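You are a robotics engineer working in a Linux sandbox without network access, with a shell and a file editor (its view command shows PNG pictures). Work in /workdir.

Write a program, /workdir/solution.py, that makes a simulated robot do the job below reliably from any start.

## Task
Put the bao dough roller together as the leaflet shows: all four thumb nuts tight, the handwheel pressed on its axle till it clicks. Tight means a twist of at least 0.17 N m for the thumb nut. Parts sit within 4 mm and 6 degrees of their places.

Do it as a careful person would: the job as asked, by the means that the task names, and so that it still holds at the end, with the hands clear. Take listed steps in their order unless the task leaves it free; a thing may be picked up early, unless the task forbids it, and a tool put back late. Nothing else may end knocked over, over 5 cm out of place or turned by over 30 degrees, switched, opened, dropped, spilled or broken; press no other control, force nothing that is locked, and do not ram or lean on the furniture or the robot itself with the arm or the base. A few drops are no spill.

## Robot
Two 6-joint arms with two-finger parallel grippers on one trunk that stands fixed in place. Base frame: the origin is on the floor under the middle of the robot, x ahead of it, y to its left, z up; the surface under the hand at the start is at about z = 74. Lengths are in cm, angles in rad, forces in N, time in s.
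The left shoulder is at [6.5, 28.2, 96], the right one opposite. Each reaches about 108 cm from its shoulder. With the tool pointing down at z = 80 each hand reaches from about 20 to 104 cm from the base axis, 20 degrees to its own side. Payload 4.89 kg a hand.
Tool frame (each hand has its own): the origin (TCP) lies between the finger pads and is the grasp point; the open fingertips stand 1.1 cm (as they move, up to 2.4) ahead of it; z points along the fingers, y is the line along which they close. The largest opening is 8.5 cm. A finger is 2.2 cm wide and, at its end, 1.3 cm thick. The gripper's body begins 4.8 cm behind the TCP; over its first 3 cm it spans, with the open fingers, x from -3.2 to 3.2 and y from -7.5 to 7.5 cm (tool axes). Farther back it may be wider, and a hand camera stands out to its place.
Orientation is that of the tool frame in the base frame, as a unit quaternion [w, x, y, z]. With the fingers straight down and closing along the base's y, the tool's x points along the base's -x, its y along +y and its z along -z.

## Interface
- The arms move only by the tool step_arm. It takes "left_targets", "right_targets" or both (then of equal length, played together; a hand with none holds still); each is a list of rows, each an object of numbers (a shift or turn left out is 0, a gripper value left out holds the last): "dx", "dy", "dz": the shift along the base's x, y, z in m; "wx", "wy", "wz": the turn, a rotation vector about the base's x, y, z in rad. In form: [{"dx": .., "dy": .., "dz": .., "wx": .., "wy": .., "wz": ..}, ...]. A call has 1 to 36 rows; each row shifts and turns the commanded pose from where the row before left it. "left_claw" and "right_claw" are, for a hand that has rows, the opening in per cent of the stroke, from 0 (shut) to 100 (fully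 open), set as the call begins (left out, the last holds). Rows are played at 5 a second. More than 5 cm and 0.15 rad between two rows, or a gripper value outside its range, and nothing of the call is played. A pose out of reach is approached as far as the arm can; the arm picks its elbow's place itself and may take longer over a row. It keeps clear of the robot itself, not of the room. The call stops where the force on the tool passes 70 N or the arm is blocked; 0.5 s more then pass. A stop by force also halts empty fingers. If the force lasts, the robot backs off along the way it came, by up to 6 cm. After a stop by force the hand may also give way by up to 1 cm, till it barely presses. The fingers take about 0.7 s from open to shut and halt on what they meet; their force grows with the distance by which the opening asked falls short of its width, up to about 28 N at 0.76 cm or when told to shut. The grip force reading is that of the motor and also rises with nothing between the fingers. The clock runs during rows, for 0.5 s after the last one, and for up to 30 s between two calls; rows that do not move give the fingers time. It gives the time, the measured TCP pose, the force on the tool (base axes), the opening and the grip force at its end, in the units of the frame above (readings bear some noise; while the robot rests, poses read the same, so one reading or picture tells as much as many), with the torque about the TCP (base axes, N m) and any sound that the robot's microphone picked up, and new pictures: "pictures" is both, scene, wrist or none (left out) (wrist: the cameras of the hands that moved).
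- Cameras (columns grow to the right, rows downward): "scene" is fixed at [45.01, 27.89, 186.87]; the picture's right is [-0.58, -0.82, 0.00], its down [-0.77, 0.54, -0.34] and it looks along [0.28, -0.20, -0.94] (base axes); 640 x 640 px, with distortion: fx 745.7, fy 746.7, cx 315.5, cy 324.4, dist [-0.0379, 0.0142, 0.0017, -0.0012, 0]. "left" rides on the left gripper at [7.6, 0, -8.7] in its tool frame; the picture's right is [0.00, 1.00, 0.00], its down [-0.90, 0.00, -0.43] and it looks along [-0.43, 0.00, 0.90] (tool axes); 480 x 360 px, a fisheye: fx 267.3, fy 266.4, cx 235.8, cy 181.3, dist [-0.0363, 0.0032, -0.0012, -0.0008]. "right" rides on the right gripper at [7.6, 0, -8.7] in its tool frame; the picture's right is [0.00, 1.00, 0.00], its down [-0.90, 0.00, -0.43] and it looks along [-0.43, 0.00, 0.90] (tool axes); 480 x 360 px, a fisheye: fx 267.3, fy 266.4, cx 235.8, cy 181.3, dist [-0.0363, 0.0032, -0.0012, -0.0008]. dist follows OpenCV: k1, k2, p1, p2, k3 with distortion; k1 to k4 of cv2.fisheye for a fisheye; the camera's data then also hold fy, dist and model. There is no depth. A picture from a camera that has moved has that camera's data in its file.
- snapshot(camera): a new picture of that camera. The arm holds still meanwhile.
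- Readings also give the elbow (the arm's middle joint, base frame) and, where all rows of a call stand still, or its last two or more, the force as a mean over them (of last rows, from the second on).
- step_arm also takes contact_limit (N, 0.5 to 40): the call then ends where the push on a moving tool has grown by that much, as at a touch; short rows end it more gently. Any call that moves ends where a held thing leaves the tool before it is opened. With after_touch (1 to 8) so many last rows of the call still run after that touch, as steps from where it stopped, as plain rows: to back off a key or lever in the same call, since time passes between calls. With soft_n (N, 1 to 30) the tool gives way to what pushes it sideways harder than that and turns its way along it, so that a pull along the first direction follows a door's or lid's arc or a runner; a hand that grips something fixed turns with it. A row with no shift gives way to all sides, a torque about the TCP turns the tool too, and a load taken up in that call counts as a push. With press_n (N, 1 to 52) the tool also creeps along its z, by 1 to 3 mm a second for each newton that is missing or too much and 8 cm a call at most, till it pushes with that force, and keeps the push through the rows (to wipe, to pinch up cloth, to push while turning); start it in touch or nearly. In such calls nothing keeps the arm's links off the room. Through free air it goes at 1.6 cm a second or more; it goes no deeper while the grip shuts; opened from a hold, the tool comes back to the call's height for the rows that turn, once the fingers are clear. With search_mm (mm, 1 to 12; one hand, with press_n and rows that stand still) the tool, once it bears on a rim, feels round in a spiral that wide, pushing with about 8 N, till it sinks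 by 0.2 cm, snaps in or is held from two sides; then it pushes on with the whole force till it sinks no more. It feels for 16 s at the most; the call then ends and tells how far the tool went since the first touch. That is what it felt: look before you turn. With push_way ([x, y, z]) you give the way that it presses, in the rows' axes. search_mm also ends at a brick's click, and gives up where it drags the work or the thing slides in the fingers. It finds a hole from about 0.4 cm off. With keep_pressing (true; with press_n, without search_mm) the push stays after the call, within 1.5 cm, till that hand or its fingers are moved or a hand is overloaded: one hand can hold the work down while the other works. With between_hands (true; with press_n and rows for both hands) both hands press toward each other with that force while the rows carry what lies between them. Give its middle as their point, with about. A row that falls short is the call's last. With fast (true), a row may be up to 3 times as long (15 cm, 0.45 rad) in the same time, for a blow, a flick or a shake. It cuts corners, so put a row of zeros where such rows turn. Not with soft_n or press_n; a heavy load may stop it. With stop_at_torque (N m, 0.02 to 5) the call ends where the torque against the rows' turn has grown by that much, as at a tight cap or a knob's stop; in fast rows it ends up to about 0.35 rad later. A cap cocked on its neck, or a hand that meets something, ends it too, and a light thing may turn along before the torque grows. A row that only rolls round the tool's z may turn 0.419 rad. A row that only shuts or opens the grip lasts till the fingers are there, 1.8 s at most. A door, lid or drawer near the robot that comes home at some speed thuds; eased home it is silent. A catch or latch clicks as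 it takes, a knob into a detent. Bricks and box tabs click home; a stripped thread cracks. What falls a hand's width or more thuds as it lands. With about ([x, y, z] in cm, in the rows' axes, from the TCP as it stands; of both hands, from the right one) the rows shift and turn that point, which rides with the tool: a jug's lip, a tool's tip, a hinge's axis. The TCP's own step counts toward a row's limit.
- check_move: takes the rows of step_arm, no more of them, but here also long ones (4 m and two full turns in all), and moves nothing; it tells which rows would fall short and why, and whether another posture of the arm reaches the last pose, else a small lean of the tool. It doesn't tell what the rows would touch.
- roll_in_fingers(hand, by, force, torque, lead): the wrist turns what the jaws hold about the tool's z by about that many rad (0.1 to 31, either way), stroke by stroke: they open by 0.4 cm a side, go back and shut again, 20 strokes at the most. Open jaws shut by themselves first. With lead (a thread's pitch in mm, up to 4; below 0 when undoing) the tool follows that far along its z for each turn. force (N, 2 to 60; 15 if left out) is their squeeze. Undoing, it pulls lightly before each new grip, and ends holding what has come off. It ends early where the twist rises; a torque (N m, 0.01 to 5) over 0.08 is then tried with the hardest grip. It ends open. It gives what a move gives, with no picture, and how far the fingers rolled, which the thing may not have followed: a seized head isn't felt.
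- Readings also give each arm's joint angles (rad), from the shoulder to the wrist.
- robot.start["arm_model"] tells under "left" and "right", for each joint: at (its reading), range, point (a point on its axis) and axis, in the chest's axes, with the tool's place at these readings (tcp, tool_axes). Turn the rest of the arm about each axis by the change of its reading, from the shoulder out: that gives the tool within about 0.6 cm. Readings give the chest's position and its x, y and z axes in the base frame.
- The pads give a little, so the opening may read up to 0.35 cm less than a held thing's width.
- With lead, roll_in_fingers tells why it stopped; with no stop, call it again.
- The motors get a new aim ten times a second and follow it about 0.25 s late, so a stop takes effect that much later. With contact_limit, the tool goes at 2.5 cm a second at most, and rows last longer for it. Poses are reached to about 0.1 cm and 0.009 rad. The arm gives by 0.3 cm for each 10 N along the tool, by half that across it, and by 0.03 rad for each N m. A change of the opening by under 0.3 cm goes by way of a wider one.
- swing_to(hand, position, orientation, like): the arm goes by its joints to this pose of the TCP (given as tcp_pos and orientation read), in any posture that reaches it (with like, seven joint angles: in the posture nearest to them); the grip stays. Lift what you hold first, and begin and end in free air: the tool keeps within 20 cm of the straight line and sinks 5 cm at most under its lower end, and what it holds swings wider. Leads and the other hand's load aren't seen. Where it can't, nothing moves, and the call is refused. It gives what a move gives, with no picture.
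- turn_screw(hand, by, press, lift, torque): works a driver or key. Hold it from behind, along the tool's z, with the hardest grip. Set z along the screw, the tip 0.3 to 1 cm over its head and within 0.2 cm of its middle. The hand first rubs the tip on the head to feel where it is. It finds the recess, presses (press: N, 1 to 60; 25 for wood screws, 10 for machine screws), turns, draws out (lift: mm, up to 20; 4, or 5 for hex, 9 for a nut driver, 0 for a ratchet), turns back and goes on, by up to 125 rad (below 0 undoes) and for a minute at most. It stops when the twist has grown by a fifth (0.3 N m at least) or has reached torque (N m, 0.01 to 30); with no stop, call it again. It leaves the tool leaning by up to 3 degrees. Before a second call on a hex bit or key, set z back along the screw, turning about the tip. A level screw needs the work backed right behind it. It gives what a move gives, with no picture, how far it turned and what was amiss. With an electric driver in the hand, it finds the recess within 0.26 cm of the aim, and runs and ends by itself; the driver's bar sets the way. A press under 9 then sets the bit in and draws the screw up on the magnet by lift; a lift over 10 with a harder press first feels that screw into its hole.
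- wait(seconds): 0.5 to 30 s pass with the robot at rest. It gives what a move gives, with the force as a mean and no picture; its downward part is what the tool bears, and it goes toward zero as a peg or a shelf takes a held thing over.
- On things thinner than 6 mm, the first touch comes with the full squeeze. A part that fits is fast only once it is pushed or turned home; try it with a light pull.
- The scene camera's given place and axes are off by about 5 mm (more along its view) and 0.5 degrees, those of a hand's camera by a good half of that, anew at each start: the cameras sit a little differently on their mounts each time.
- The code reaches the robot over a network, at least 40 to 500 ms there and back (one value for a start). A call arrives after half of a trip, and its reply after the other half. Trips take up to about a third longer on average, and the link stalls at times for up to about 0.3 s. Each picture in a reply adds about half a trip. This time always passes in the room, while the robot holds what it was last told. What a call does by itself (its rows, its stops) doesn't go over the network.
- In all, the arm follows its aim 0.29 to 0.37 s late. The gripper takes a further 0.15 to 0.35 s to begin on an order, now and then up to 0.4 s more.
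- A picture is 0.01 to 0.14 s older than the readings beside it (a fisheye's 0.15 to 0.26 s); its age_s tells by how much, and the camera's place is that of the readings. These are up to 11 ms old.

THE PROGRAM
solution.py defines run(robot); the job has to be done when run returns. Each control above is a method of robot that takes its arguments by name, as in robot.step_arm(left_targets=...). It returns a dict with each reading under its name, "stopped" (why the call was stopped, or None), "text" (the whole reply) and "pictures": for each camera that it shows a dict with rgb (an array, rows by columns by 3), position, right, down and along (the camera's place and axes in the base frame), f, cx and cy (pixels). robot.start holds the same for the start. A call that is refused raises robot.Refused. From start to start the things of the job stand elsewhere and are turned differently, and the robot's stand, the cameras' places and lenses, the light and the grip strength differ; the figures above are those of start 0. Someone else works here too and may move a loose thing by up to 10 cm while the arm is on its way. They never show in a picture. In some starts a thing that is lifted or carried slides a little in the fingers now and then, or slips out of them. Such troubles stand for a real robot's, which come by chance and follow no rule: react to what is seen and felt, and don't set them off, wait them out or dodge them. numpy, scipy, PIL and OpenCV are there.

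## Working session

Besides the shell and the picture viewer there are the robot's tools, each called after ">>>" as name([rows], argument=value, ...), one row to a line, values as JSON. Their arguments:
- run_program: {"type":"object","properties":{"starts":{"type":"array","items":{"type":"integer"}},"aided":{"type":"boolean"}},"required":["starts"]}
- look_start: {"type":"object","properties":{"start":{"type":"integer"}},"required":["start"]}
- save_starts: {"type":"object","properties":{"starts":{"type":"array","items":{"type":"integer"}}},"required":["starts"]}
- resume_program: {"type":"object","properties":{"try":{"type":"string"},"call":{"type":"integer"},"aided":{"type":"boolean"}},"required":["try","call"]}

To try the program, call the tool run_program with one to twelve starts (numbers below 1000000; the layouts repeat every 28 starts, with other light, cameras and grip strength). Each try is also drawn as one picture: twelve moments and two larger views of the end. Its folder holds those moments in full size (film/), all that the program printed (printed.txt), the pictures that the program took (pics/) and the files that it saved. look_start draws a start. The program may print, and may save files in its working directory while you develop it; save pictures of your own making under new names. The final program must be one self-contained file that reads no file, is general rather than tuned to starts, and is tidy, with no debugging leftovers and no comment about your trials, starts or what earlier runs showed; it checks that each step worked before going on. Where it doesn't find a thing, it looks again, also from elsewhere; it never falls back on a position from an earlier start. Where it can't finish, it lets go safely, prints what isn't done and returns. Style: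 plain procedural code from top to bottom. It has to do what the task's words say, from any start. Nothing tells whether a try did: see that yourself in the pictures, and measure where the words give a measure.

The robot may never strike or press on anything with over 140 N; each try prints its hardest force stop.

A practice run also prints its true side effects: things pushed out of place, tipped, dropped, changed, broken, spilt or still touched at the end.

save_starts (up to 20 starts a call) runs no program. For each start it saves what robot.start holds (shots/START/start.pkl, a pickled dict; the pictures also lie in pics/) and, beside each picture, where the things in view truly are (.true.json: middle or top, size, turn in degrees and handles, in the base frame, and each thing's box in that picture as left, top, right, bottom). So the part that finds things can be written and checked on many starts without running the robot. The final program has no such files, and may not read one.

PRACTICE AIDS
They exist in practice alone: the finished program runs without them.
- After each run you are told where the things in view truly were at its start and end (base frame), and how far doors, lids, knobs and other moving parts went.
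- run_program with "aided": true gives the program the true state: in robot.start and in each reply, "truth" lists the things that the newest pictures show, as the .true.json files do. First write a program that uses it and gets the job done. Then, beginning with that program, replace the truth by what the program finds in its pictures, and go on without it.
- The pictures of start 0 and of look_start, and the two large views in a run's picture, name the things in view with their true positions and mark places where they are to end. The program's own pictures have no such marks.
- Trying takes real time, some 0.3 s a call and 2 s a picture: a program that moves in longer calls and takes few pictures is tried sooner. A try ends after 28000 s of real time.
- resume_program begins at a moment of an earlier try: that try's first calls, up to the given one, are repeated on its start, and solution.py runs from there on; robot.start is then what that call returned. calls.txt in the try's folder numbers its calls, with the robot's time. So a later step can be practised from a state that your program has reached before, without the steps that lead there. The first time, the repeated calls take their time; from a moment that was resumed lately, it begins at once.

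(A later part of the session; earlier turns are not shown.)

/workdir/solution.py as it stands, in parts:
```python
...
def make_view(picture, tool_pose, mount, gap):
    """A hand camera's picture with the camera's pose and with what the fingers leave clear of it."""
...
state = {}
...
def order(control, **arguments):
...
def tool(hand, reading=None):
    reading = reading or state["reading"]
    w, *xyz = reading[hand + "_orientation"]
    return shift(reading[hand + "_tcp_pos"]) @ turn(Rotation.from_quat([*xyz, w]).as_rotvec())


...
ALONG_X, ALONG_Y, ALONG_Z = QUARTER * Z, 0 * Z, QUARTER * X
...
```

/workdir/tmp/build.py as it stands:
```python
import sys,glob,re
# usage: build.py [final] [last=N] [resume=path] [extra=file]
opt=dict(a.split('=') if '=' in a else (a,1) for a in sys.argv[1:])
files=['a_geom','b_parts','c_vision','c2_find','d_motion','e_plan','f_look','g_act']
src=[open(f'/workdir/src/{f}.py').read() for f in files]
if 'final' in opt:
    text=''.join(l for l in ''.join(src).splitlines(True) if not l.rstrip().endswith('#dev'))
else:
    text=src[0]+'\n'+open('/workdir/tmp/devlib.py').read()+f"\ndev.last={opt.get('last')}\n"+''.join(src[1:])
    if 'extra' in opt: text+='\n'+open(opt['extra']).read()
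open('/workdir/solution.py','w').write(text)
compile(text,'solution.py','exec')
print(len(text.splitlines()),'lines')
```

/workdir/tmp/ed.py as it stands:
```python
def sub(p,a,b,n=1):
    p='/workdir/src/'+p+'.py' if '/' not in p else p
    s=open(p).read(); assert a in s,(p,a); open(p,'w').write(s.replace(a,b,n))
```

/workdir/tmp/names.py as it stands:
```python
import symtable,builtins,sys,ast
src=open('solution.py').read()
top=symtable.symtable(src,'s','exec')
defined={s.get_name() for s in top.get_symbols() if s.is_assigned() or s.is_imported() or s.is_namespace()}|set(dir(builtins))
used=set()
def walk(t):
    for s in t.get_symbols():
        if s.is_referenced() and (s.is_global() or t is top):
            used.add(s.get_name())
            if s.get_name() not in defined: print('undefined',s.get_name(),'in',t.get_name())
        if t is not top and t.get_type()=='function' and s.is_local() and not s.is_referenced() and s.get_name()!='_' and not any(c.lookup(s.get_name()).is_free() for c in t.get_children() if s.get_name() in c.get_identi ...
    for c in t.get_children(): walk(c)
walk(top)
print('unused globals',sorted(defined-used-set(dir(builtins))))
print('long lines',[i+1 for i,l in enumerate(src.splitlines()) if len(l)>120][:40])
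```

```bash
cd /workdir/tmp; python3 - <<'E'
from ed import sub
sub('c_vision', '''"""The shape's edge samples that the view should show, thinned out, less creases that are round or crowd a contour."""''',
 '''"""The edge samples that the view should show, thinned out, less creases that are round or crowd a contour."""''')
sub('e_plan', "# More holds for parts that have fallen over: the point, the turn that takes the part's y to the closing line, the width.",
 "# More holds for fallen parts: the point, the turn that takes the part's y to the closing line, and the width.")
sub('e_plan', '''    "feed shelf": [((0, v, 0.5), ALONG_X, 7.2) for v in (-5.2, 0, 5.2)] + [((u, 0, 0.2), ALONG_Z, 0.4) for u in (-3, 3)],
''','''    "feed shelf": [((0, v, 0.5), ALONG_X, 7.2) for v in (-5.2, 0, 5.2)]
    + [((u, 0, 0.2), ALONG_Z, 0.4) for u in (-3, 3)],
''')
sub('e_plan', '"""The cost of the best lie in which this grip can put a part down with the hand clear of the table, and that lie."""',
 '"""The best lie in which this grip can put a part down with the hand clear of the table: its cost and itself."""')
sub('f_look', '''    return make_view(reading["pictures"][hand], tool(hand, reading), state["mount"][hand], reading[hand + "_finger_gap"])
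''','''    gap = reading[hand + "_finger_gap"]
    return make_view(reading["pictures"][hand], tool(hand, reading), state["mount"][hand], gap)
''')
sub('g_act', '''        order("step_arm", **{hand + "_targets": [{"dx": 0}] * 10}, press_n=25, search_mm=4, push_way=(-outward).tolist())
''','''        order("step_arm", **{hand + "_targets": [{"dx": 0}] * 10},
              press_n=25, search_mm=4, push_way=(-outward).tolist())
''')
E
cd ..; python3 tmp/build.py final; python3 tmp/names.py | grep -v "unused local"; cp solution.py tmp/final_a.py; python3 tmp/build.py; (timeout 550 python3 tmp/t7.py 3 7 24 &  timeout 550 python3 tmp/t7.py 4 14 21; wait)
```

```text
1571 lines
unused globals ['ALONG_X', 'ALONG_Y', 'ALONG_Z', 'run']
long lines []
1677 lines
4 9s white(l8>l 0s) thumb(l8>l 2s) thumb(l22>l 1s)
3 9s dough(r22>r 1s) brass(l0>r 0s) black(l0>r 0s) thumb(r15>r 1s) handwheel(r15>r 1s)
14 8s white(l22>l 1s) black(l8>l 0s) thumb(l22>l 1s) thumb(r8>r 1s)
7 8s black(r22>l 1s) thumb(r8>l 2s)
24 10s dough(l30>l 1s) thumb(l15>l 1s) thumb(r8>l 2s) thumb(r22>r 1s) handwheel(r15>r 0s)
21 13s thumb(l8>l 1s) thumb(l15>l 4s) thumb(r15>r 2s) thumb(r8>r 2s)
```

>>> run_program(starts=[59,60,63,70,77,80,81,83], aided=true)

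```text
start 59: the program ran to its end; ended at 1710 s after 451 calls; force stops 0; side effects: none; picture: runs/031_start59/film.png
truly, at the start (base frame, cm): brass block middle [72.6, 27.5, 75.3], turned 1.0 degrees; brass block middle [82.7, 27.3, 75.3], turned -104.0 degrees; white block middle [66.9, 8.4, 76.0], turned -61.0 degrees; white block middle [70.4, 16.0, 76.0], turned -133.0 degrees; black block middle [73.4, 7.9, 75.2], turned -176.0 degrees; black block middle [63.9, 29.4, 75.2], turned 177.0 degrees; wooden roller middle [69.7, -36.1, 76.3], turned 3.0 degrees; steel roller middle [76.4, -37.0, 76.3], turned 3.0 degrees; finger guard middle [90.7, -30.5, 75.0], turned -13.0 degrees; feed shelf middle [91.7, 15.5, 75.0], turned -5.0 degrees; dough tray middle [99.0, -6.5, 75.1], turned -86.0 degrees; thumb nut middle [64.2, -17.5, 74.7], turned -147.0 degrees; thumb nut middle [80.1, 4.6, 74.7], turned -148.0 degrees; thumb nut middle [97.1, -20.9, 74.7], turned -100.0 degrees; thumb nut middle [90.4, -38.9, 74.7], turned 2.0 degrees; handwheel middle [100.4, -41.5, 76.1], turned -109.0 degrees
truly, at the end (base frame, cm): brass block middle [79.5, -15.0, 76.1], turned 89.0 degrees; brass block middle [79.5, -1.0, 76.1], turned -90.0 degrees; white block middle [79.4, -0.9, 79.4], turned -90.0 degrees; white block middle [79.4, -14.9, 79.4], turned -90.0 degrees; black block middle [79.5, -1.0, 82.6], turned -90.0 degrees; black block middle [79.5, -15.0, 82.6], turned 90.0 degrees; wooden roller middle [79.5, -7.9, 77.4], turned -180.0 degrees; steel roller middle [79.5, -9.1, 81.4], turned 0.0 degrees; finger guard middle [79.5, -7.9, 84.8], turned 90.0 degrees; feed shelf middle [72.3, -7.9, 79.6], turned -90.0 degrees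; dough tray middle [86.9, -8.0, 75.9], turned -90.0 degrees; thumb nut middle [81.9, -1.0, 84.9], turned -167.0 degrees; thumb nut middle [77.1, -1.0, 84.9], turned -91.0 degrees; thumb nut middle [77.1, -15.0, 84.9], turned -74.0 degrees; thumb nut middle [81.9, -15.0, 84.9], turned -16.0 degrees; handwheel middle [79.5, -19.2, 81.4], turned 1.0 degrees
The roller is put together.

start 60: the program ran to its end; ended at 2845 s after 493 calls; force stops 0; side effects: none; picture: runs/031_start60/film.png
truly, at the start (base frame, cm): brass block middle [63.9, 35.8, 75.3], turned -6.0 degrees; brass block middle [84.0, 28.7, 75.3], turned -68.0 degrees; white block middle [90.9, 42.9, 76.0], turned -22.0 degrees; white block middle [58.9, 6.8, 76.0], turned 3.0 degrees; black block middle [61.3, 50.0, 75.2], turned 106.0 degrees; black block middle [63.6, 29.1, 75.2], turned -105.0 degrees; wooden roller middle [60.8, -10.8, 76.3], turned -5.0 degrees; steel roller middle [67.2, -12.6, 76.3], turned -5.0 degrees; finger guard middle [81.8, -28.3, 75.0], turned -96.0 degrees; feed shelf middle [76.9, 44.7, 75.0], turned -16.0 degrees; dough tray middle [94.9, 20.8, 75.1], turned -54.0 degrees; thumb nut middle [93.5, -0.8, 74.7], turned -133.0 degrees; thumb nut middle [91.6, 34.6, 74.7], turned 4.0 degrees; thumb nut middle [86.0, -9.5, 74.7], turned 40.0 degrees; thumb nut middle [89.9, 6.7, 74.7], turned 72.0 degrees; handwheel middle [79.4, -6.4, 76.1], turned 72.0 degrees
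truly, at the end (base frame, cm): brass block middle [74.5, 5.0, 76.1], turned -89.0 degrees; white block middle [74.5, 4.9, 79.4], turned -90.0 degrees; white block middle [74.5, 19.0, 79.4], turned 90.0 degrees; black block middle [74.4, 5.0, 82.6], turned 90.0 degrees; black block middle [74.4, 19.0, 82.6], turned -90.0 degrees; wooden roller middle [74.5, 12.1, 77.4], turned -180.0 degrees; steel roller middle [74.5, 10.9, 81.4], turned 0.0 degrees; finger guard middle [74.5, 11.9, 84.8], turned 90.0 degrees; feed shelf middle [67.3, 12.1, 79.6], turned -90.0 degrees; dough tray middle [82.0, 12.0, 75.9], turned -90.0 degrees; thumb nut middle [76.9, 5.0, 84.9], turned -101.0 degrees; thumb nut middle [76.9, 19.0, 84.9], turned -24.0 degrees; thumb nut middle [72.1, 5.0, 84.9], turned 11.0 degrees; thumb nut middle [72.1, 19.0, 84.9], turned -57.0 degrees; handwheel middle [74.5, 0.8, 81.4], turned 0.0 degrees; steamer basket middle [79.5, -51.0, 76.6], turned -50.0 degrees
the black block is not where it should be
the thumb nut does not run down
The roller is put together.

start 63: the program ran to its end; ended at 2077 s after 430 calls; force stops 0; side effects: none; picture: runs/031_start63/film.png
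truly, at the start (base frame, cm): brass block middle [76.1, 31.4, 75.3], turned 74.0 degrees; brass block middle [77.7, 19.9, 75.3], turned -112.0 degrees; white block middle [62.6, 2.0, 76.0], turned 6.0 degrees; white block middle [84.4, 36.6, 76.0], turned -144.0 degrees; black block middle [65.5, 24.8, 75.2], turned 10.0 degrees; black block middle [95.4, -5.6, 75.2], turned 136.0 degrees; wooden roller middle [66.4, -15.0, 76.3], turned -17.0 degrees; steel roller middle [72.4, -18.1, 76.3], turned -17.0 degrees; finger guard middle [83.7, -35.3, 75.0], turned -79.0 degrees; feed shelf middle [99.6, 33.6, 75.0], turned 92.0 degrees; dough tray middle [97.3, 13.7, 75.1], turned 170.0 degrees; thumb nut middle [88.0, -14.2, 74.7], turned -107.0 degrees; thumb nut middle [87.5, 17.9, 74.7], turned -12.0 degrees; thumb nut middle [84.7, -19.9, 74.7], turned -143.0 degrees; thumb nut middle [81.3, -12.3, 74.7], turned -23.0 degrees; handwheel middle [96.5, -29.8, 76.1], turned 32.0 degrees
truly, at the end (base frame, cm): brass block middle [79.5, -5.0, 76.1], turned 91.0 degrees; brass block middle [79.5, 9.0, 76.1], turned -90.0 degrees; white block middle [79.5, 8.9, 79.4], turned 90.0 degrees; white block middle [79.5, -5.1, 79.4], turned -90.0 degrees; black block middle [79.5, 9.0, 82.6], turned 90.0 degrees; black block middle [79.4, -5.1, 82.6], turned 90.0 degrees; wooden roller middle [79.5, 2.0, 77.4], turned 0.0 degrees; steel roller middle [79.5, 0.9, 81.4], turned 0.0 degrees; finger guard middle [79.5, 1.9, 84.8], turned 90.0 degrees; feed shelf middle [72.4, 2.0, 79.6], turned 90.0 degrees; dough tray middle [87.0, 1.9, 75.9], turned 90.0 degrees; thumb nut middle [77.1, -5.0, 84.9], turned -132.0 degrees; thumb nut middle [77.1, 9.0, 84.9], turned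 -31.0 degrees; thumb nut middle [81.9, -5.0, 84.9], turned -175.0 degrees; thumb nut middle [81.9, 9.0, 84.9], turned -95.0 degrees; handwheel middle [79.5, -9.3, 81.4], turned 180.0 degrees
the left hand was stopped: stopped in row 8 (left hand): the held thing left the tool; the commanded pose is now the measured one
The roller is put together.

start 70: the program ran to its end; ended at 1904 s after 474 calls; force stops 0; side effects: none; picture: runs/031_start70/film.png
truly, at the start (base frame, cm): brass block middle [65.6, -14.4, 75.3], turned -53.0 degrees; brass block middle [66.3, 24.0, 75.3], turned -84.0 degrees; white block middle [73.1, 14.3, 76.0], turned -33.0 degrees; white block middle [93.9, 3.3, 76.0], turned 60.0 degrees; black block middle [64.5, 41.6, 75.2], turned 111.0 degrees; black block middle [94.7, 34.9, 75.2], turned -100.0 degrees; wooden roller middle [63.5, -27.9, 76.3], turned 7.0 degrees; steel roller middle [70.2, -28.3, 76.3], turned 7.0 degrees; finger guard middle [79.5, -21.4, 75.0], turned -84.0 degrees; feed shelf middle [81.5, 41.1, 75.0], turned -169.0 degrees; dough tray middle [83.3, 25.6, 75.1], turned 77.0 degrees; thumb nut middle [96.6, 9.0, 74.7], turned 151.0 degrees; thumb nut middle [92.9, -14.0, 74.7], turned 49.0 degrees; thumb nut middle [90.7, -21.7, 74.7], turned -135.0 degrees; thumb nut middle [71.9, -13.9, 74.7], turned -34.0 degrees; handwheel middle [92.7, -35.1, 76.1], turned 84.0 degrees
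truly, at the end (base frame, cm): brass block middle [74.5, -5.0, 76.1], turned -90.0 degrees; brass block middle [74.4, 9.1, 76.1], turned -90.0 degrees; white block middle [74.5, 9.0, 79.4], turned -90.0 degrees; white block middle [74.5, -5.0, 79.4], turned 90.0 degrees; black block middle [74.5, -5.0, 82.6], turned 90.0 degrees; black block middle [74.5, 9.0, 82.6], turned -90.0 degrees; wooden roller middle [74.5, 2.1, 77.4], turned 0.0 degrees; steel roller middle [74.5, 0.9, 81.4], turned 0.0 degrees; finger guard middle [74.5, 2.1, 84.8], turned -90.0 degrees; feed shelf middle [67.3, 2.0, 79.6], turned -90.0 degrees; dough tray middle [82.1, 2.0, 75.9], turned -90.0 degrees; thumb nut middle [76.9, 9.0, 84.9], turned 59.0 degrees; thumb nut middle [72.1, -5.0, 84.9], turned 137.0 degrees; thumb nut middle [76.9, -5.0, 84.9], turned -168.0 degrees; thumb nut middle [72.1, 9.0, 84.9], turned -17.0 degrees; handwheel middle [74.5, -9.2, 81.4], turned 179.0 degrees
the left hand was stopped: stopped in row 1 (left hand): the held thing left the tool; the commanded pose is now the measured one
there is no way to take the thumb nut
The roller is put together.

start 77: the program ran to its end; ended at 1752 s after 418 calls; force stops 0; side effects: none; picture: runs/031_start77/film.png
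truly, at the start (base frame, cm): brass block middle [60.4, -9.2, 75.3], turned 102.0 degrees; brass block middle [68.6, 37.2, 75.3], turned 44.0 degrees; white block middle [74.3, 25.3, 76.0], turned -21.0 degrees; white block middle [79.2, 36.0, 76.0], turned 139.0 degrees; black block middle [67.0, 48.2, 75.2], turned 126.0 degrees; black block middle [64.9, 26.5, 75.2], turned -136.0 degrees; wooden roller middle [64.6, -22.6, 76.3], turned -7.0 degrees; steel roller middle [71.0, -24.6, 76.3], turned -7.0 degrees; finger guard middle [85.4, -15.0, 75.0], turned -102.0 degrees; feed shelf middle [93.5, 37.4, 75.0], turned -179.0 degrees; dough tray middle [91.1, 21.5, 75.1], turned -7.0 degrees; thumb nut middle [95.5, -32.3, 74.7], turned 76.0 degrees; thumb nut middle [92.1, 8.1, 74.7], turned -54.0 degrees; thumb nut middle [90.8, 0.5, 74.7], turned -95.0 degrees; thumb nut middle [96.7, -18.3, 74.7], turned 142.0 degrees; handwheel middle [86.9, -30.9, 76.1], turned 56.0 degrees
truly, at the end (base frame, cm): brass block middle [74.4, 0.0, 76.1], turned 90.0 degrees; brass block middle [74.5, 14.0, 76.1], turned 89.0 degrees; white block middle [74.5, 14.0, 79.4], turned -90.0 degrees; white block middle [74.5, 0.0, 79.4], turned 90.0 degrees; black block middle [74.5, 0.0, 82.6], turned 90.0 degrees; black block middle [74.4, 14.0, 82.6], turned -90.0 degrees; wooden roller middle [74.5, 7.1, 77.4], turned -180.0 degrees; steel roller middle [74.5, 5.9, 81.4], turned 0.0 degrees; finger guard middle [74.5, 7.1, 84.8], turned 90.0 degrees; feed shelf middle [67.3, 7.0, 79.6], turned 90.0 degrees; dough tray middle [82.0, 7.0, 75.9], turned -90.0 degrees; thumb nut middle [76.9, 0.0, 84.9], turned 43.0 degrees; thumb nut middle [72.1, 14.0, 84.9], turned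 -147.0 degrees; thumb nut middle [76.9, 14.0, 84.9], turned -100.0 degrees; thumb nut middle [72.1, 0.0, 84.9], turned 81.0 degrees; handwheel middle [74.6, -4.2, 81.4], turned 0.0 degrees
The roller is put together.

start 80: the program ran to its end; ended at 1627 s after 432 calls; force stops 0; side effects: none; picture: runs/031_start80/film.png
truly, at the start (base frame, cm): brass block middle [64.4, 23.2, 75.3], turned -63.0 degrees; brass block middle [71.9, 43.8, 75.3], turned 155.0 degrees; white block middle [63.4, -2.6, 76.0], turned -140.0 degrees; white block middle [66.6, 11.5, 76.0], turned -24.0 degrees; black block middle [77.6, 35.5, 75.2], turned -156.0 degrees; black block middle [73.2, 25.7, 75.2], turned 99.0 degrees; wooden roller middle [66.2, -25.3, 76.3], turned -7.0 degrees; steel roller middle [72.6, -27.3, 76.3], turned -7.0 degrees; finger guard middle [83.5, -24.5, 75.0], turned -75.0 degrees; feed shelf middle [87.4, 23.7, 75.0], turned 49.0 degrees; dough tray middle [102.1, 11.8, 75.1], turned 97.0 degrees; thumb nut middle [101.1, -19.0, 74.7], turned 37.0 degrees; thumb nut middle [68.9, -12.0, 74.7], turned -171.0 degrees; thumb nut middle [95.2, 12.0, 74.7], turned -176.0 degrees; thumb nut middle [77.3, -12.4, 74.7], turned -117.0 degrees; handwheel middle [94.7, -14.3, 76.1], turned -80.0 degrees
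truly, at the end (base frame, cm): brass block middle [79.5, 9.0, 76.1], turned -90.0 degrees; brass block middle [79.5, -5.0, 76.1], turned 90.0 degrees; white block middle [79.5, -4.9, 79.4], turned -90.0 degrees; white block middle [79.4, 9.1, 79.4], turned -90.0 degrees; black block middle [79.4, -5.0, 82.6], turned -90.0 degrees; black block middle [79.4, 9.0, 82.6], turned 90.0 degrees; wooden roller middle [79.4, 2.1, 77.4], turned 0.0 degrees; steel roller middle [79.5, 0.9, 81.4], turned 0.0 degrees; finger guard middle [79.5, 2.0, 84.8], turned 90.0 degrees; feed shelf middle [72.3, 2.0, 79.6], turned 90.0 degrees; dough tray middle [86.9, 1.9, 75.9], turned 90.0 degrees; thumb nut middle [81.9, -5.0, 84.9], turned 59.0 degrees; thumb nut middle [77.1, -5.0, 84.9], turned 163.0 degrees; thumb nut middle [77.1, 9.0, 84.9], turned 109.0 degrees; thumb nut middle [81.9, 9.0, 84.9], turned 166.0 degrees; handwheel middle [79.5, -9.2, 81.4], turned -180.0 degrees
The roller is put together.

start 81: the program ran to its end; ended at 1961 s after 454 calls; force stops 0; side effects: none; picture: runs/031_start81/film.png
truly, at the start (base frame, cm): brass block middle [59.7, 25.5, 75.3], turned -107.0 degrees; brass block middle [95.5, -13.5, 75.3], turned -103.0 degrees; white block middle [75.7, 40.3, 76.0], turned -23.0 degrees; white block middle [62.5, 37.5, 76.0], turned 104.0 degrees; black block middle [63.6, 14.2, 75.2], turned 79.0 degrees; black block middle [68.2, 20.4, 75.2], turned 59.0 degrees; wooden roller middle [62.1, -25.5, 76.3], turned -9.0 degrees; steel roller middle [68.4, -27.7, 76.3], turned -9.0 degrees; finger guard middle [83.7, -20.9, 75.0], turned -115.0 degrees; feed shelf middle [84.9, 20.7, 75.0], turned 171.0 degrees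; dough tray middle [92.4, -3.0, 75.1], turned -92.0 degrees; thumb nut middle [93.2, 28.4, 74.7], turned 163.0 degrees; thumb nut middle [89.1, -34.1, 74.7], turned -114.0 degrees; thumb nut middle [87.4, -38.6, 74.7], turned 82.0 degrees; thumb nut middle [70.8, -10.8, 74.7], turned -1.0 degrees; handwheel middle [102.8, -36.5, 76.1], turned 30.0 degrees
truly, at the end (base frame, cm): brass block middle [74.5, 9.0, 76.1], turned -90.0 degrees; brass block middle [74.6, -5.1, 76.1], turned -90.0 degrees; white block middle [74.4, -5.0, 79.4], turned -90.0 degrees; white block middle [74.5, 9.1, 79.4], turned 90.0 degrees; black block middle [74.4, 9.0, 82.6], turned 90.0 degrees; black block middle [74.4, -5.0, 82.6], turned 90.0 degrees; wooden roller middle [74.5, 1.9, 77.4], turned 0.0 degrees; steel roller middle [74.5, 1.0, 81.4], turned 0.0 degrees; finger guard middle [74.5, 1.9, 84.8], turned -90.0 degrees; feed shelf middle [67.3, 2.0, 79.6], turned 90.0 degrees; dough tray middle [81.9, 2.0, 75.9], turned -90.0 degrees; thumb nut middle [76.9, 9.0, 84.9], turned 123.0 degrees; thumb nut middle [72.1, -5.0, 84.9], turned -123.0 degrees; thumb nut middle [76.9, -5.0, 84.9], turned 51.0 degrees; thumb nut middle [72.1, 9.0, 84.9], turned -31.0 degrees; handwheel middle [74.5, -9.2, 81.4], turned 178.0 degrees
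the dough tray is not where it should be
the right hand was stopped: stopped in row 10 (right hand): the held thing left the tool; the commanded pose is now the measured one
The roller is put together.

start 83: the program ran to its end; ended at 1709 s after 445 calls; force stops 0; side effects: none; picture: runs/031_start83/film.png
truly, at the start (base frame, cm): brass block middle [58.1, -6.9, 75.3], turned 32.0 degrees; brass block middle [59.8, 29.5, 75.3], turned 24.0 degrees; white block middle [96.2, 18.8, 76.0], turned 0.0 degrees; white block middle [90.9, 5.7, 76.0], turned 11.0 degrees; black block middle [65.7, 43.2, 75.2], turned -92.0 degrees; black block middle [73.9, 50.5, 75.2], turned 64.0 degrees; wooden roller middle [66.1, -15.7, 76.3], turned -3.0 degrees; steel roller middle [72.6, -17.2, 76.3], turned -3.0 degrees; finger guard middle [89.6, -19.0, 75.0], turned 171.0 degrees; feed shelf middle [94.4, 45.9, 75.0], turned 66.0 degrees; dough tray middle [81.2, 34.6, 75.1], turned 9.0 degrees; thumb nut middle [95.1, 2.3, 74.7], turned -173.0 degrees; thumb nut middle [81.6, -4.2, 74.7], turned -84.0 degrees; thumb nut middle [91.3, 15.7, 74.7], turned 19.0 degrees; thumb nut middle [94.2, -30.5, 74.7], turned 37.0 degrees; handwheel middle [95.7, -6.4, 76.1], turned -44.0 degrees
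truly, at the end (base frame, cm): brass block middle [74.5, 5.0, 76.1], turned 91.0 degrees; brass block middle [74.5, 19.0, 76.1], turned 91.0 degrees; white block middle [74.5, 5.0, 79.4], turned -90.0 degrees; white block middle [74.5, 19.0, 79.4], turned 90.0 degrees; black block middle [74.5, 19.0, 82.6], turned -90.0 degrees; black block middle [74.5, 5.0, 82.6], turned 90.0 degrees; wooden roller middle [74.5, 12.0, 77.4], turned 0.0 degrees; steel roller middle [74.5, 10.9, 81.4], turned 0.0 degrees; finger guard middle [74.5, 12.0, 84.8], turned -90.0 degrees; feed shelf middle [67.4, 12.0, 79.6], turned 90.0 degrees; dough tray middle [81.9, 12.0, 75.9], turned 90.0 degrees; thumb nut middle [72.1, 5.0, 84.9], turned -84.0 degrees; thumb nut middle [76.9, 19.0, 84.9], turned -105.0 degrees; thumb nut middle [72.1, 19.0, 84.9], turned -55.0 degrees; thumb nut middle [76.9, 5.0, 84.9], turned 23.0 degrees; handwheel middle [74.6, 0.8, 81.4], turned 179.0 degrees
The roller is put together.
```

```bash
cd /workdir; for s in 60 63 70 81; do echo == $s; grep -nE "TROUBLE|fallen|righting|STEP|MAKE" runs/031_start$s/log.txt | cut -c1-170; done
```

```text
== 60
19:[   70.4 c17] STEP dough tray [94.744 20.645 74.   ]
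29:[  133.6 c35] STEP feed shelf [76.867 44.691 74.   ]
39:[  174.4 c53] STEP brass block [83.983 28.65  74.   ]
49:[  218.4 c72] STEP brass block [63.871 35.793 74.   ]
59:[  265.3 c91] STEP wooden roller [ 60.814 -10.799  74.5  ]
69:[  306.0 c109] STEP white block [58.882  6.809 74.   ]
87:[  379.6 c141] STEP white block [90.89  42.974 74.   ]
97:[  426.4 c160] STEP steel roller [ 67.387 -11.401  74.5  ]
107:[  464.7 c178] STEP black block [63.565 29.064 74.   ]
111:[  475.2 c181] TROUBLE the black block is not where it should be
112:[  527.0 c195]     fallen black block [68.323 27.341 75.259] up [0.006 0.012 1.   ] 0.89 err [0.02 0.04 0.06] tilt 0
113:[  567.9 c198]     fallen black block [68.331 27.332 75.27 ] up [0.001 0.006 1.   ] 0.86 err [0.03 0.03 0.07] tilt 0
114:[  567.9 c198] STEP black block [68.334 27.336 74.   ]
124:[  629.8 c216] STEP black block [61.246 49.999 74.   ]
134:[  670.0 c234] STEP finger guard [ 81.832 -28.255  74.   ]
147:[  719.4 c256] STEP thumb nut [89.936  6.73  74.   ]
182:[ 1331.8 c311] TROUBLE the thumb nut does not run down
183:[ 1380.3 c325]     fallen thumb nut [72.066 18.981 84.945] up [-0.048  0.022  0.999] 0.78 err [-0.03 -0.02  0.06] tilt 0
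184:[ 1401.7 c328]     fallen thumb nut [72.085 18.987 84.943] up [ 0.093 -0.036  0.995] 0.79 err [ 0.   -0.01  0.06] tilt 0
185:[ 1401.7 c328] STEP thumb nut [72.171 18.986 84.261]
200:[ 1664.2 c349] STEP thumb nut [91.658 34.629 74.   ]
219:[ 1922.9 c378] STEP thumb nut [86.008 -9.498 74.   ]
242:[ 2258.8 c414] STEP thumb nut [93.513 -0.804 74.   ]
277:[ 2787.0 c470] STEP handwheel [79.428 -6.35  74.   ]
== 63
19:[   68.9 c17] STEP dough tray [97.38  13.625 74.   ]
29:[  135.4 c35] STEP feed shelf [99.64  33.539 74.   ]
36:[  156.0 c43] TROUBLE the left hand was stopped: stopped in row 8 (left hand): the held thing left the tool; the commanded pose is now the measured one
38:[  208.4 c58]     fallen feed shelf [96.628 32.753 74.942] up [ 0.005 -0.03   1.   ] 0.64 err [-0.07 -0.05 -0.06] tilt 0
39:[  257.8 c61]     fallen feed shelf [96.645 32.788 75.066] up [-0.003 -0.001  1.   ] 0.61 err [-0.05 -0.01  0.07] tilt 0
40:[  257.8 c61] STEP feed shelf [96.637 32.783 74.   ]
50:[  322.3 c79] STEP brass block [77.698 19.888 74.   ]
60:[  366.5 c98] STEP brass block [76.132 31.407 74.   ]
70:[  412.0 c117] STEP wooden roller [ 66.56  -14.897  74.5  ]
80:[  454.8 c136] STEP white block [62.66   1.968 74.   ]
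90:[  506.4 c156] STEP white block [84.441 36.584 74.   ]
100:[  553.6 c175] STEP steel roller [ 72.767 -17.009  74.5  ]
110:[  598.9 c194] STEP black block [65.497 24.831 74.   ]
120:[  641.6 c213] STEP black block [95.409 -5.612 74.   ]
138:[  726.7 c246] STEP finger guard [ 83.674 -35.382  74.   ]
148:[  770.0 c265] STEP thumb nut [87.515 17.877 74.   ]
169:[ 1096.5 c298] STEP thumb nut [ 81.313 -12.366  74.   ]
196:[ 1424.3 c342] STEP thumb nut [ 87.978 -14.246  74.   ]
215:[ 1667.0 c372] STEP thumb nut [ 84.687 -19.901  74.   ]
238:[ 2020.1 c407] STEP handwheel [ 96.532 -29.883  74.   ]
== 70
19:[   67.8 c17] STEP dough tray [83.33  25.614 74.   ]
29:[  137.5 c35] STEP feed shelf [81.435 41.11  74.   ]
39:[  175.8 c53] STEP brass block [66.283 23.963 74.   ]
49:[  219.1 c72] STEP brass block [ 65.64  -14.375  74.   ]
59:[  265.1 c92] STEP wooden roller [ 63.594 -27.96   74.5  ]
70:[  302.8 c110] STEP white block [73.087 14.259 74.   ]
80:[  354.3 c130] STEP white block [93.993  3.278 74.   ]
98:[  427.5 c162] STEP steel roller [ 70.136 -27.094  74.5  ]
108:[  468.1 c181] STEP black block [94.711 34.885 74.   ]
126:[  537.2 c213] STEP black block [64.503 41.601 74.   ]
133:[  553.1 c221] TROUBLE the left hand was stopped: stopped in row 1 (left hand): the held thing left the tool; the commanded pose is now the measured one
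134:[  605.0 c236]     fallen black block [64.4   42.702 74.916] up [-0.015  1.    -0.019] 0.83 err [-0.    0.    0.12] tilt 90
135:[  643.4 c239]     fallen black block [64.415 42.709 74.892] up [-0.001 -1.    -0.017] 0.8 err [0.01 0.01 0.09] tilt 90
136:[  643.4 c239] STEP black block [64.915 41.618 74.842]
137:[  643.4 c239]   plan righting left tilt 0 width 6.6 gap 8.4 drop 0 seat [67.635 38.045 74.104] up [-0.    -0.131  0.991] cost 1.74
144:[  713.0 c255]     fallen black block [67.569 38.04  75.325] up [0.006 0.002 1.   ] 0.93 err [-0.03  0.04  0.13] tilt 0
145:[  751.4 c258]     fallen black block [67.573 38.034 75.31 ] up [-0.006  0.002  1.   ] 0.88 err [-0.03  0.03  0.11] tilt 0
155:[  802.1 c276] STEP finger guard [ 79.556 -21.445  74.   ]
165:[  842.9 c295] STEP thumb nut [ 71.936 -13.849  74.   ]
185:[ 1069.4 c325] STEP thumb nut [96.709  8.964 74.   ]
195:[ 1105.2 c339] TROUBLE there is no way to take the thumb nut
196:[ 1138.7 c349] STEP thumb nut [89.567 12.053 74.   ]
215:[ 1367.9 c379] STEP thumb nut [ 92.941 -13.965  74.   ]
242:[ 1627.7 c422] STEP thumb nut [ 90.67  -21.762  74.   ]
261:[ 1847.0 c451] STEP handwheel [ 92.67  -35.113  74.   ]
== 81
19:[   71.9 c17] STEP dough tray [92.147 -2.862 74.   ]
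23:[  116.6 c21] TROUBLE the dough tray is not where it should be
25:[  172.8 c35]     fallen dough tray [94.482  6.747 75.241] up [0.083 0.008 0.997] 0.57 err [-0.1  -0.05  0.12] tilt 0
26:[  219.4 c39]     fallen dough tray [94.559  6.753 75.165] up [ 0.049 -0.013  0.999] 0.63 err [-0.03 -0.05  0.05] tilt 0
27:[  219.4 c39] STEP dough tray [94.562  6.752 74.   ]
45:[  308.6 c70] STEP feed shelf [84.964 20.695 74.   ]
55:[  348.4 c88] STEP brass block [59.767 25.522 74.   ]
65:[  395.4 c107] STEP brass block [ 95.541 -13.489  74.   ]
83:[  475.6 c140] STEP wooden roller [ 61.96  -25.317  74.5  ]
93:[  517.9 c158] STEP white block [62.503 37.45  74.   ]
103:[  569.8 c178] STEP white block [75.831 40.326 74.   ]
113:[  621.0 c197] STEP steel roller [ 68.645 -26.5    74.5  ]
124:[  666.3 c216] STEP black block [63.6  14.19 74.  ]
134:[  710.5 c235] STEP black block [68.283 20.382 74.   ]
144:[  750.5 c253] STEP finger guard [ 83.674 -20.928  74.   ]
154:[  796.6 c272] STEP thumb nut [ 70.894 -10.793  74.   ]
181:[ 1066.4 c316] STEP thumb nut [93.214 28.419 74.   ]
200:[ 1298.5 c346] STEP thumb nut [ 89.119 -34.116  74.   ]
219:[ 1528.0 c376] STEP thumb nut [ 87.461 -38.55   74.   ]
238:[ 1753.8 c405] STEP handwheel [102.766 -36.571  74.   ]
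245:[ 1774.0 c413] TROUBLE the right hand was stopped: stopped in row 10 (right hand): the held thing left the tool; the commanded pose is now the measured one
246:[ 1829.6 c428]     fallen handwheel [ 95.419 -29.331  76.079] up [-0.034  0.034  0.999] 0.66 err [ 0.07 -0.06  0.06] tilt 0
247:[ 1872.1 c431]     fallen handwheel [ 95.389 -29.329  76.123] up [-0.017  0.009  1.   ] 0.61 err [ 0.01 -0.03  0.06] tilt 0
248:[ 1872.1 c431] STEP handwheel [ 95.416 -29.301  74.   ]
```

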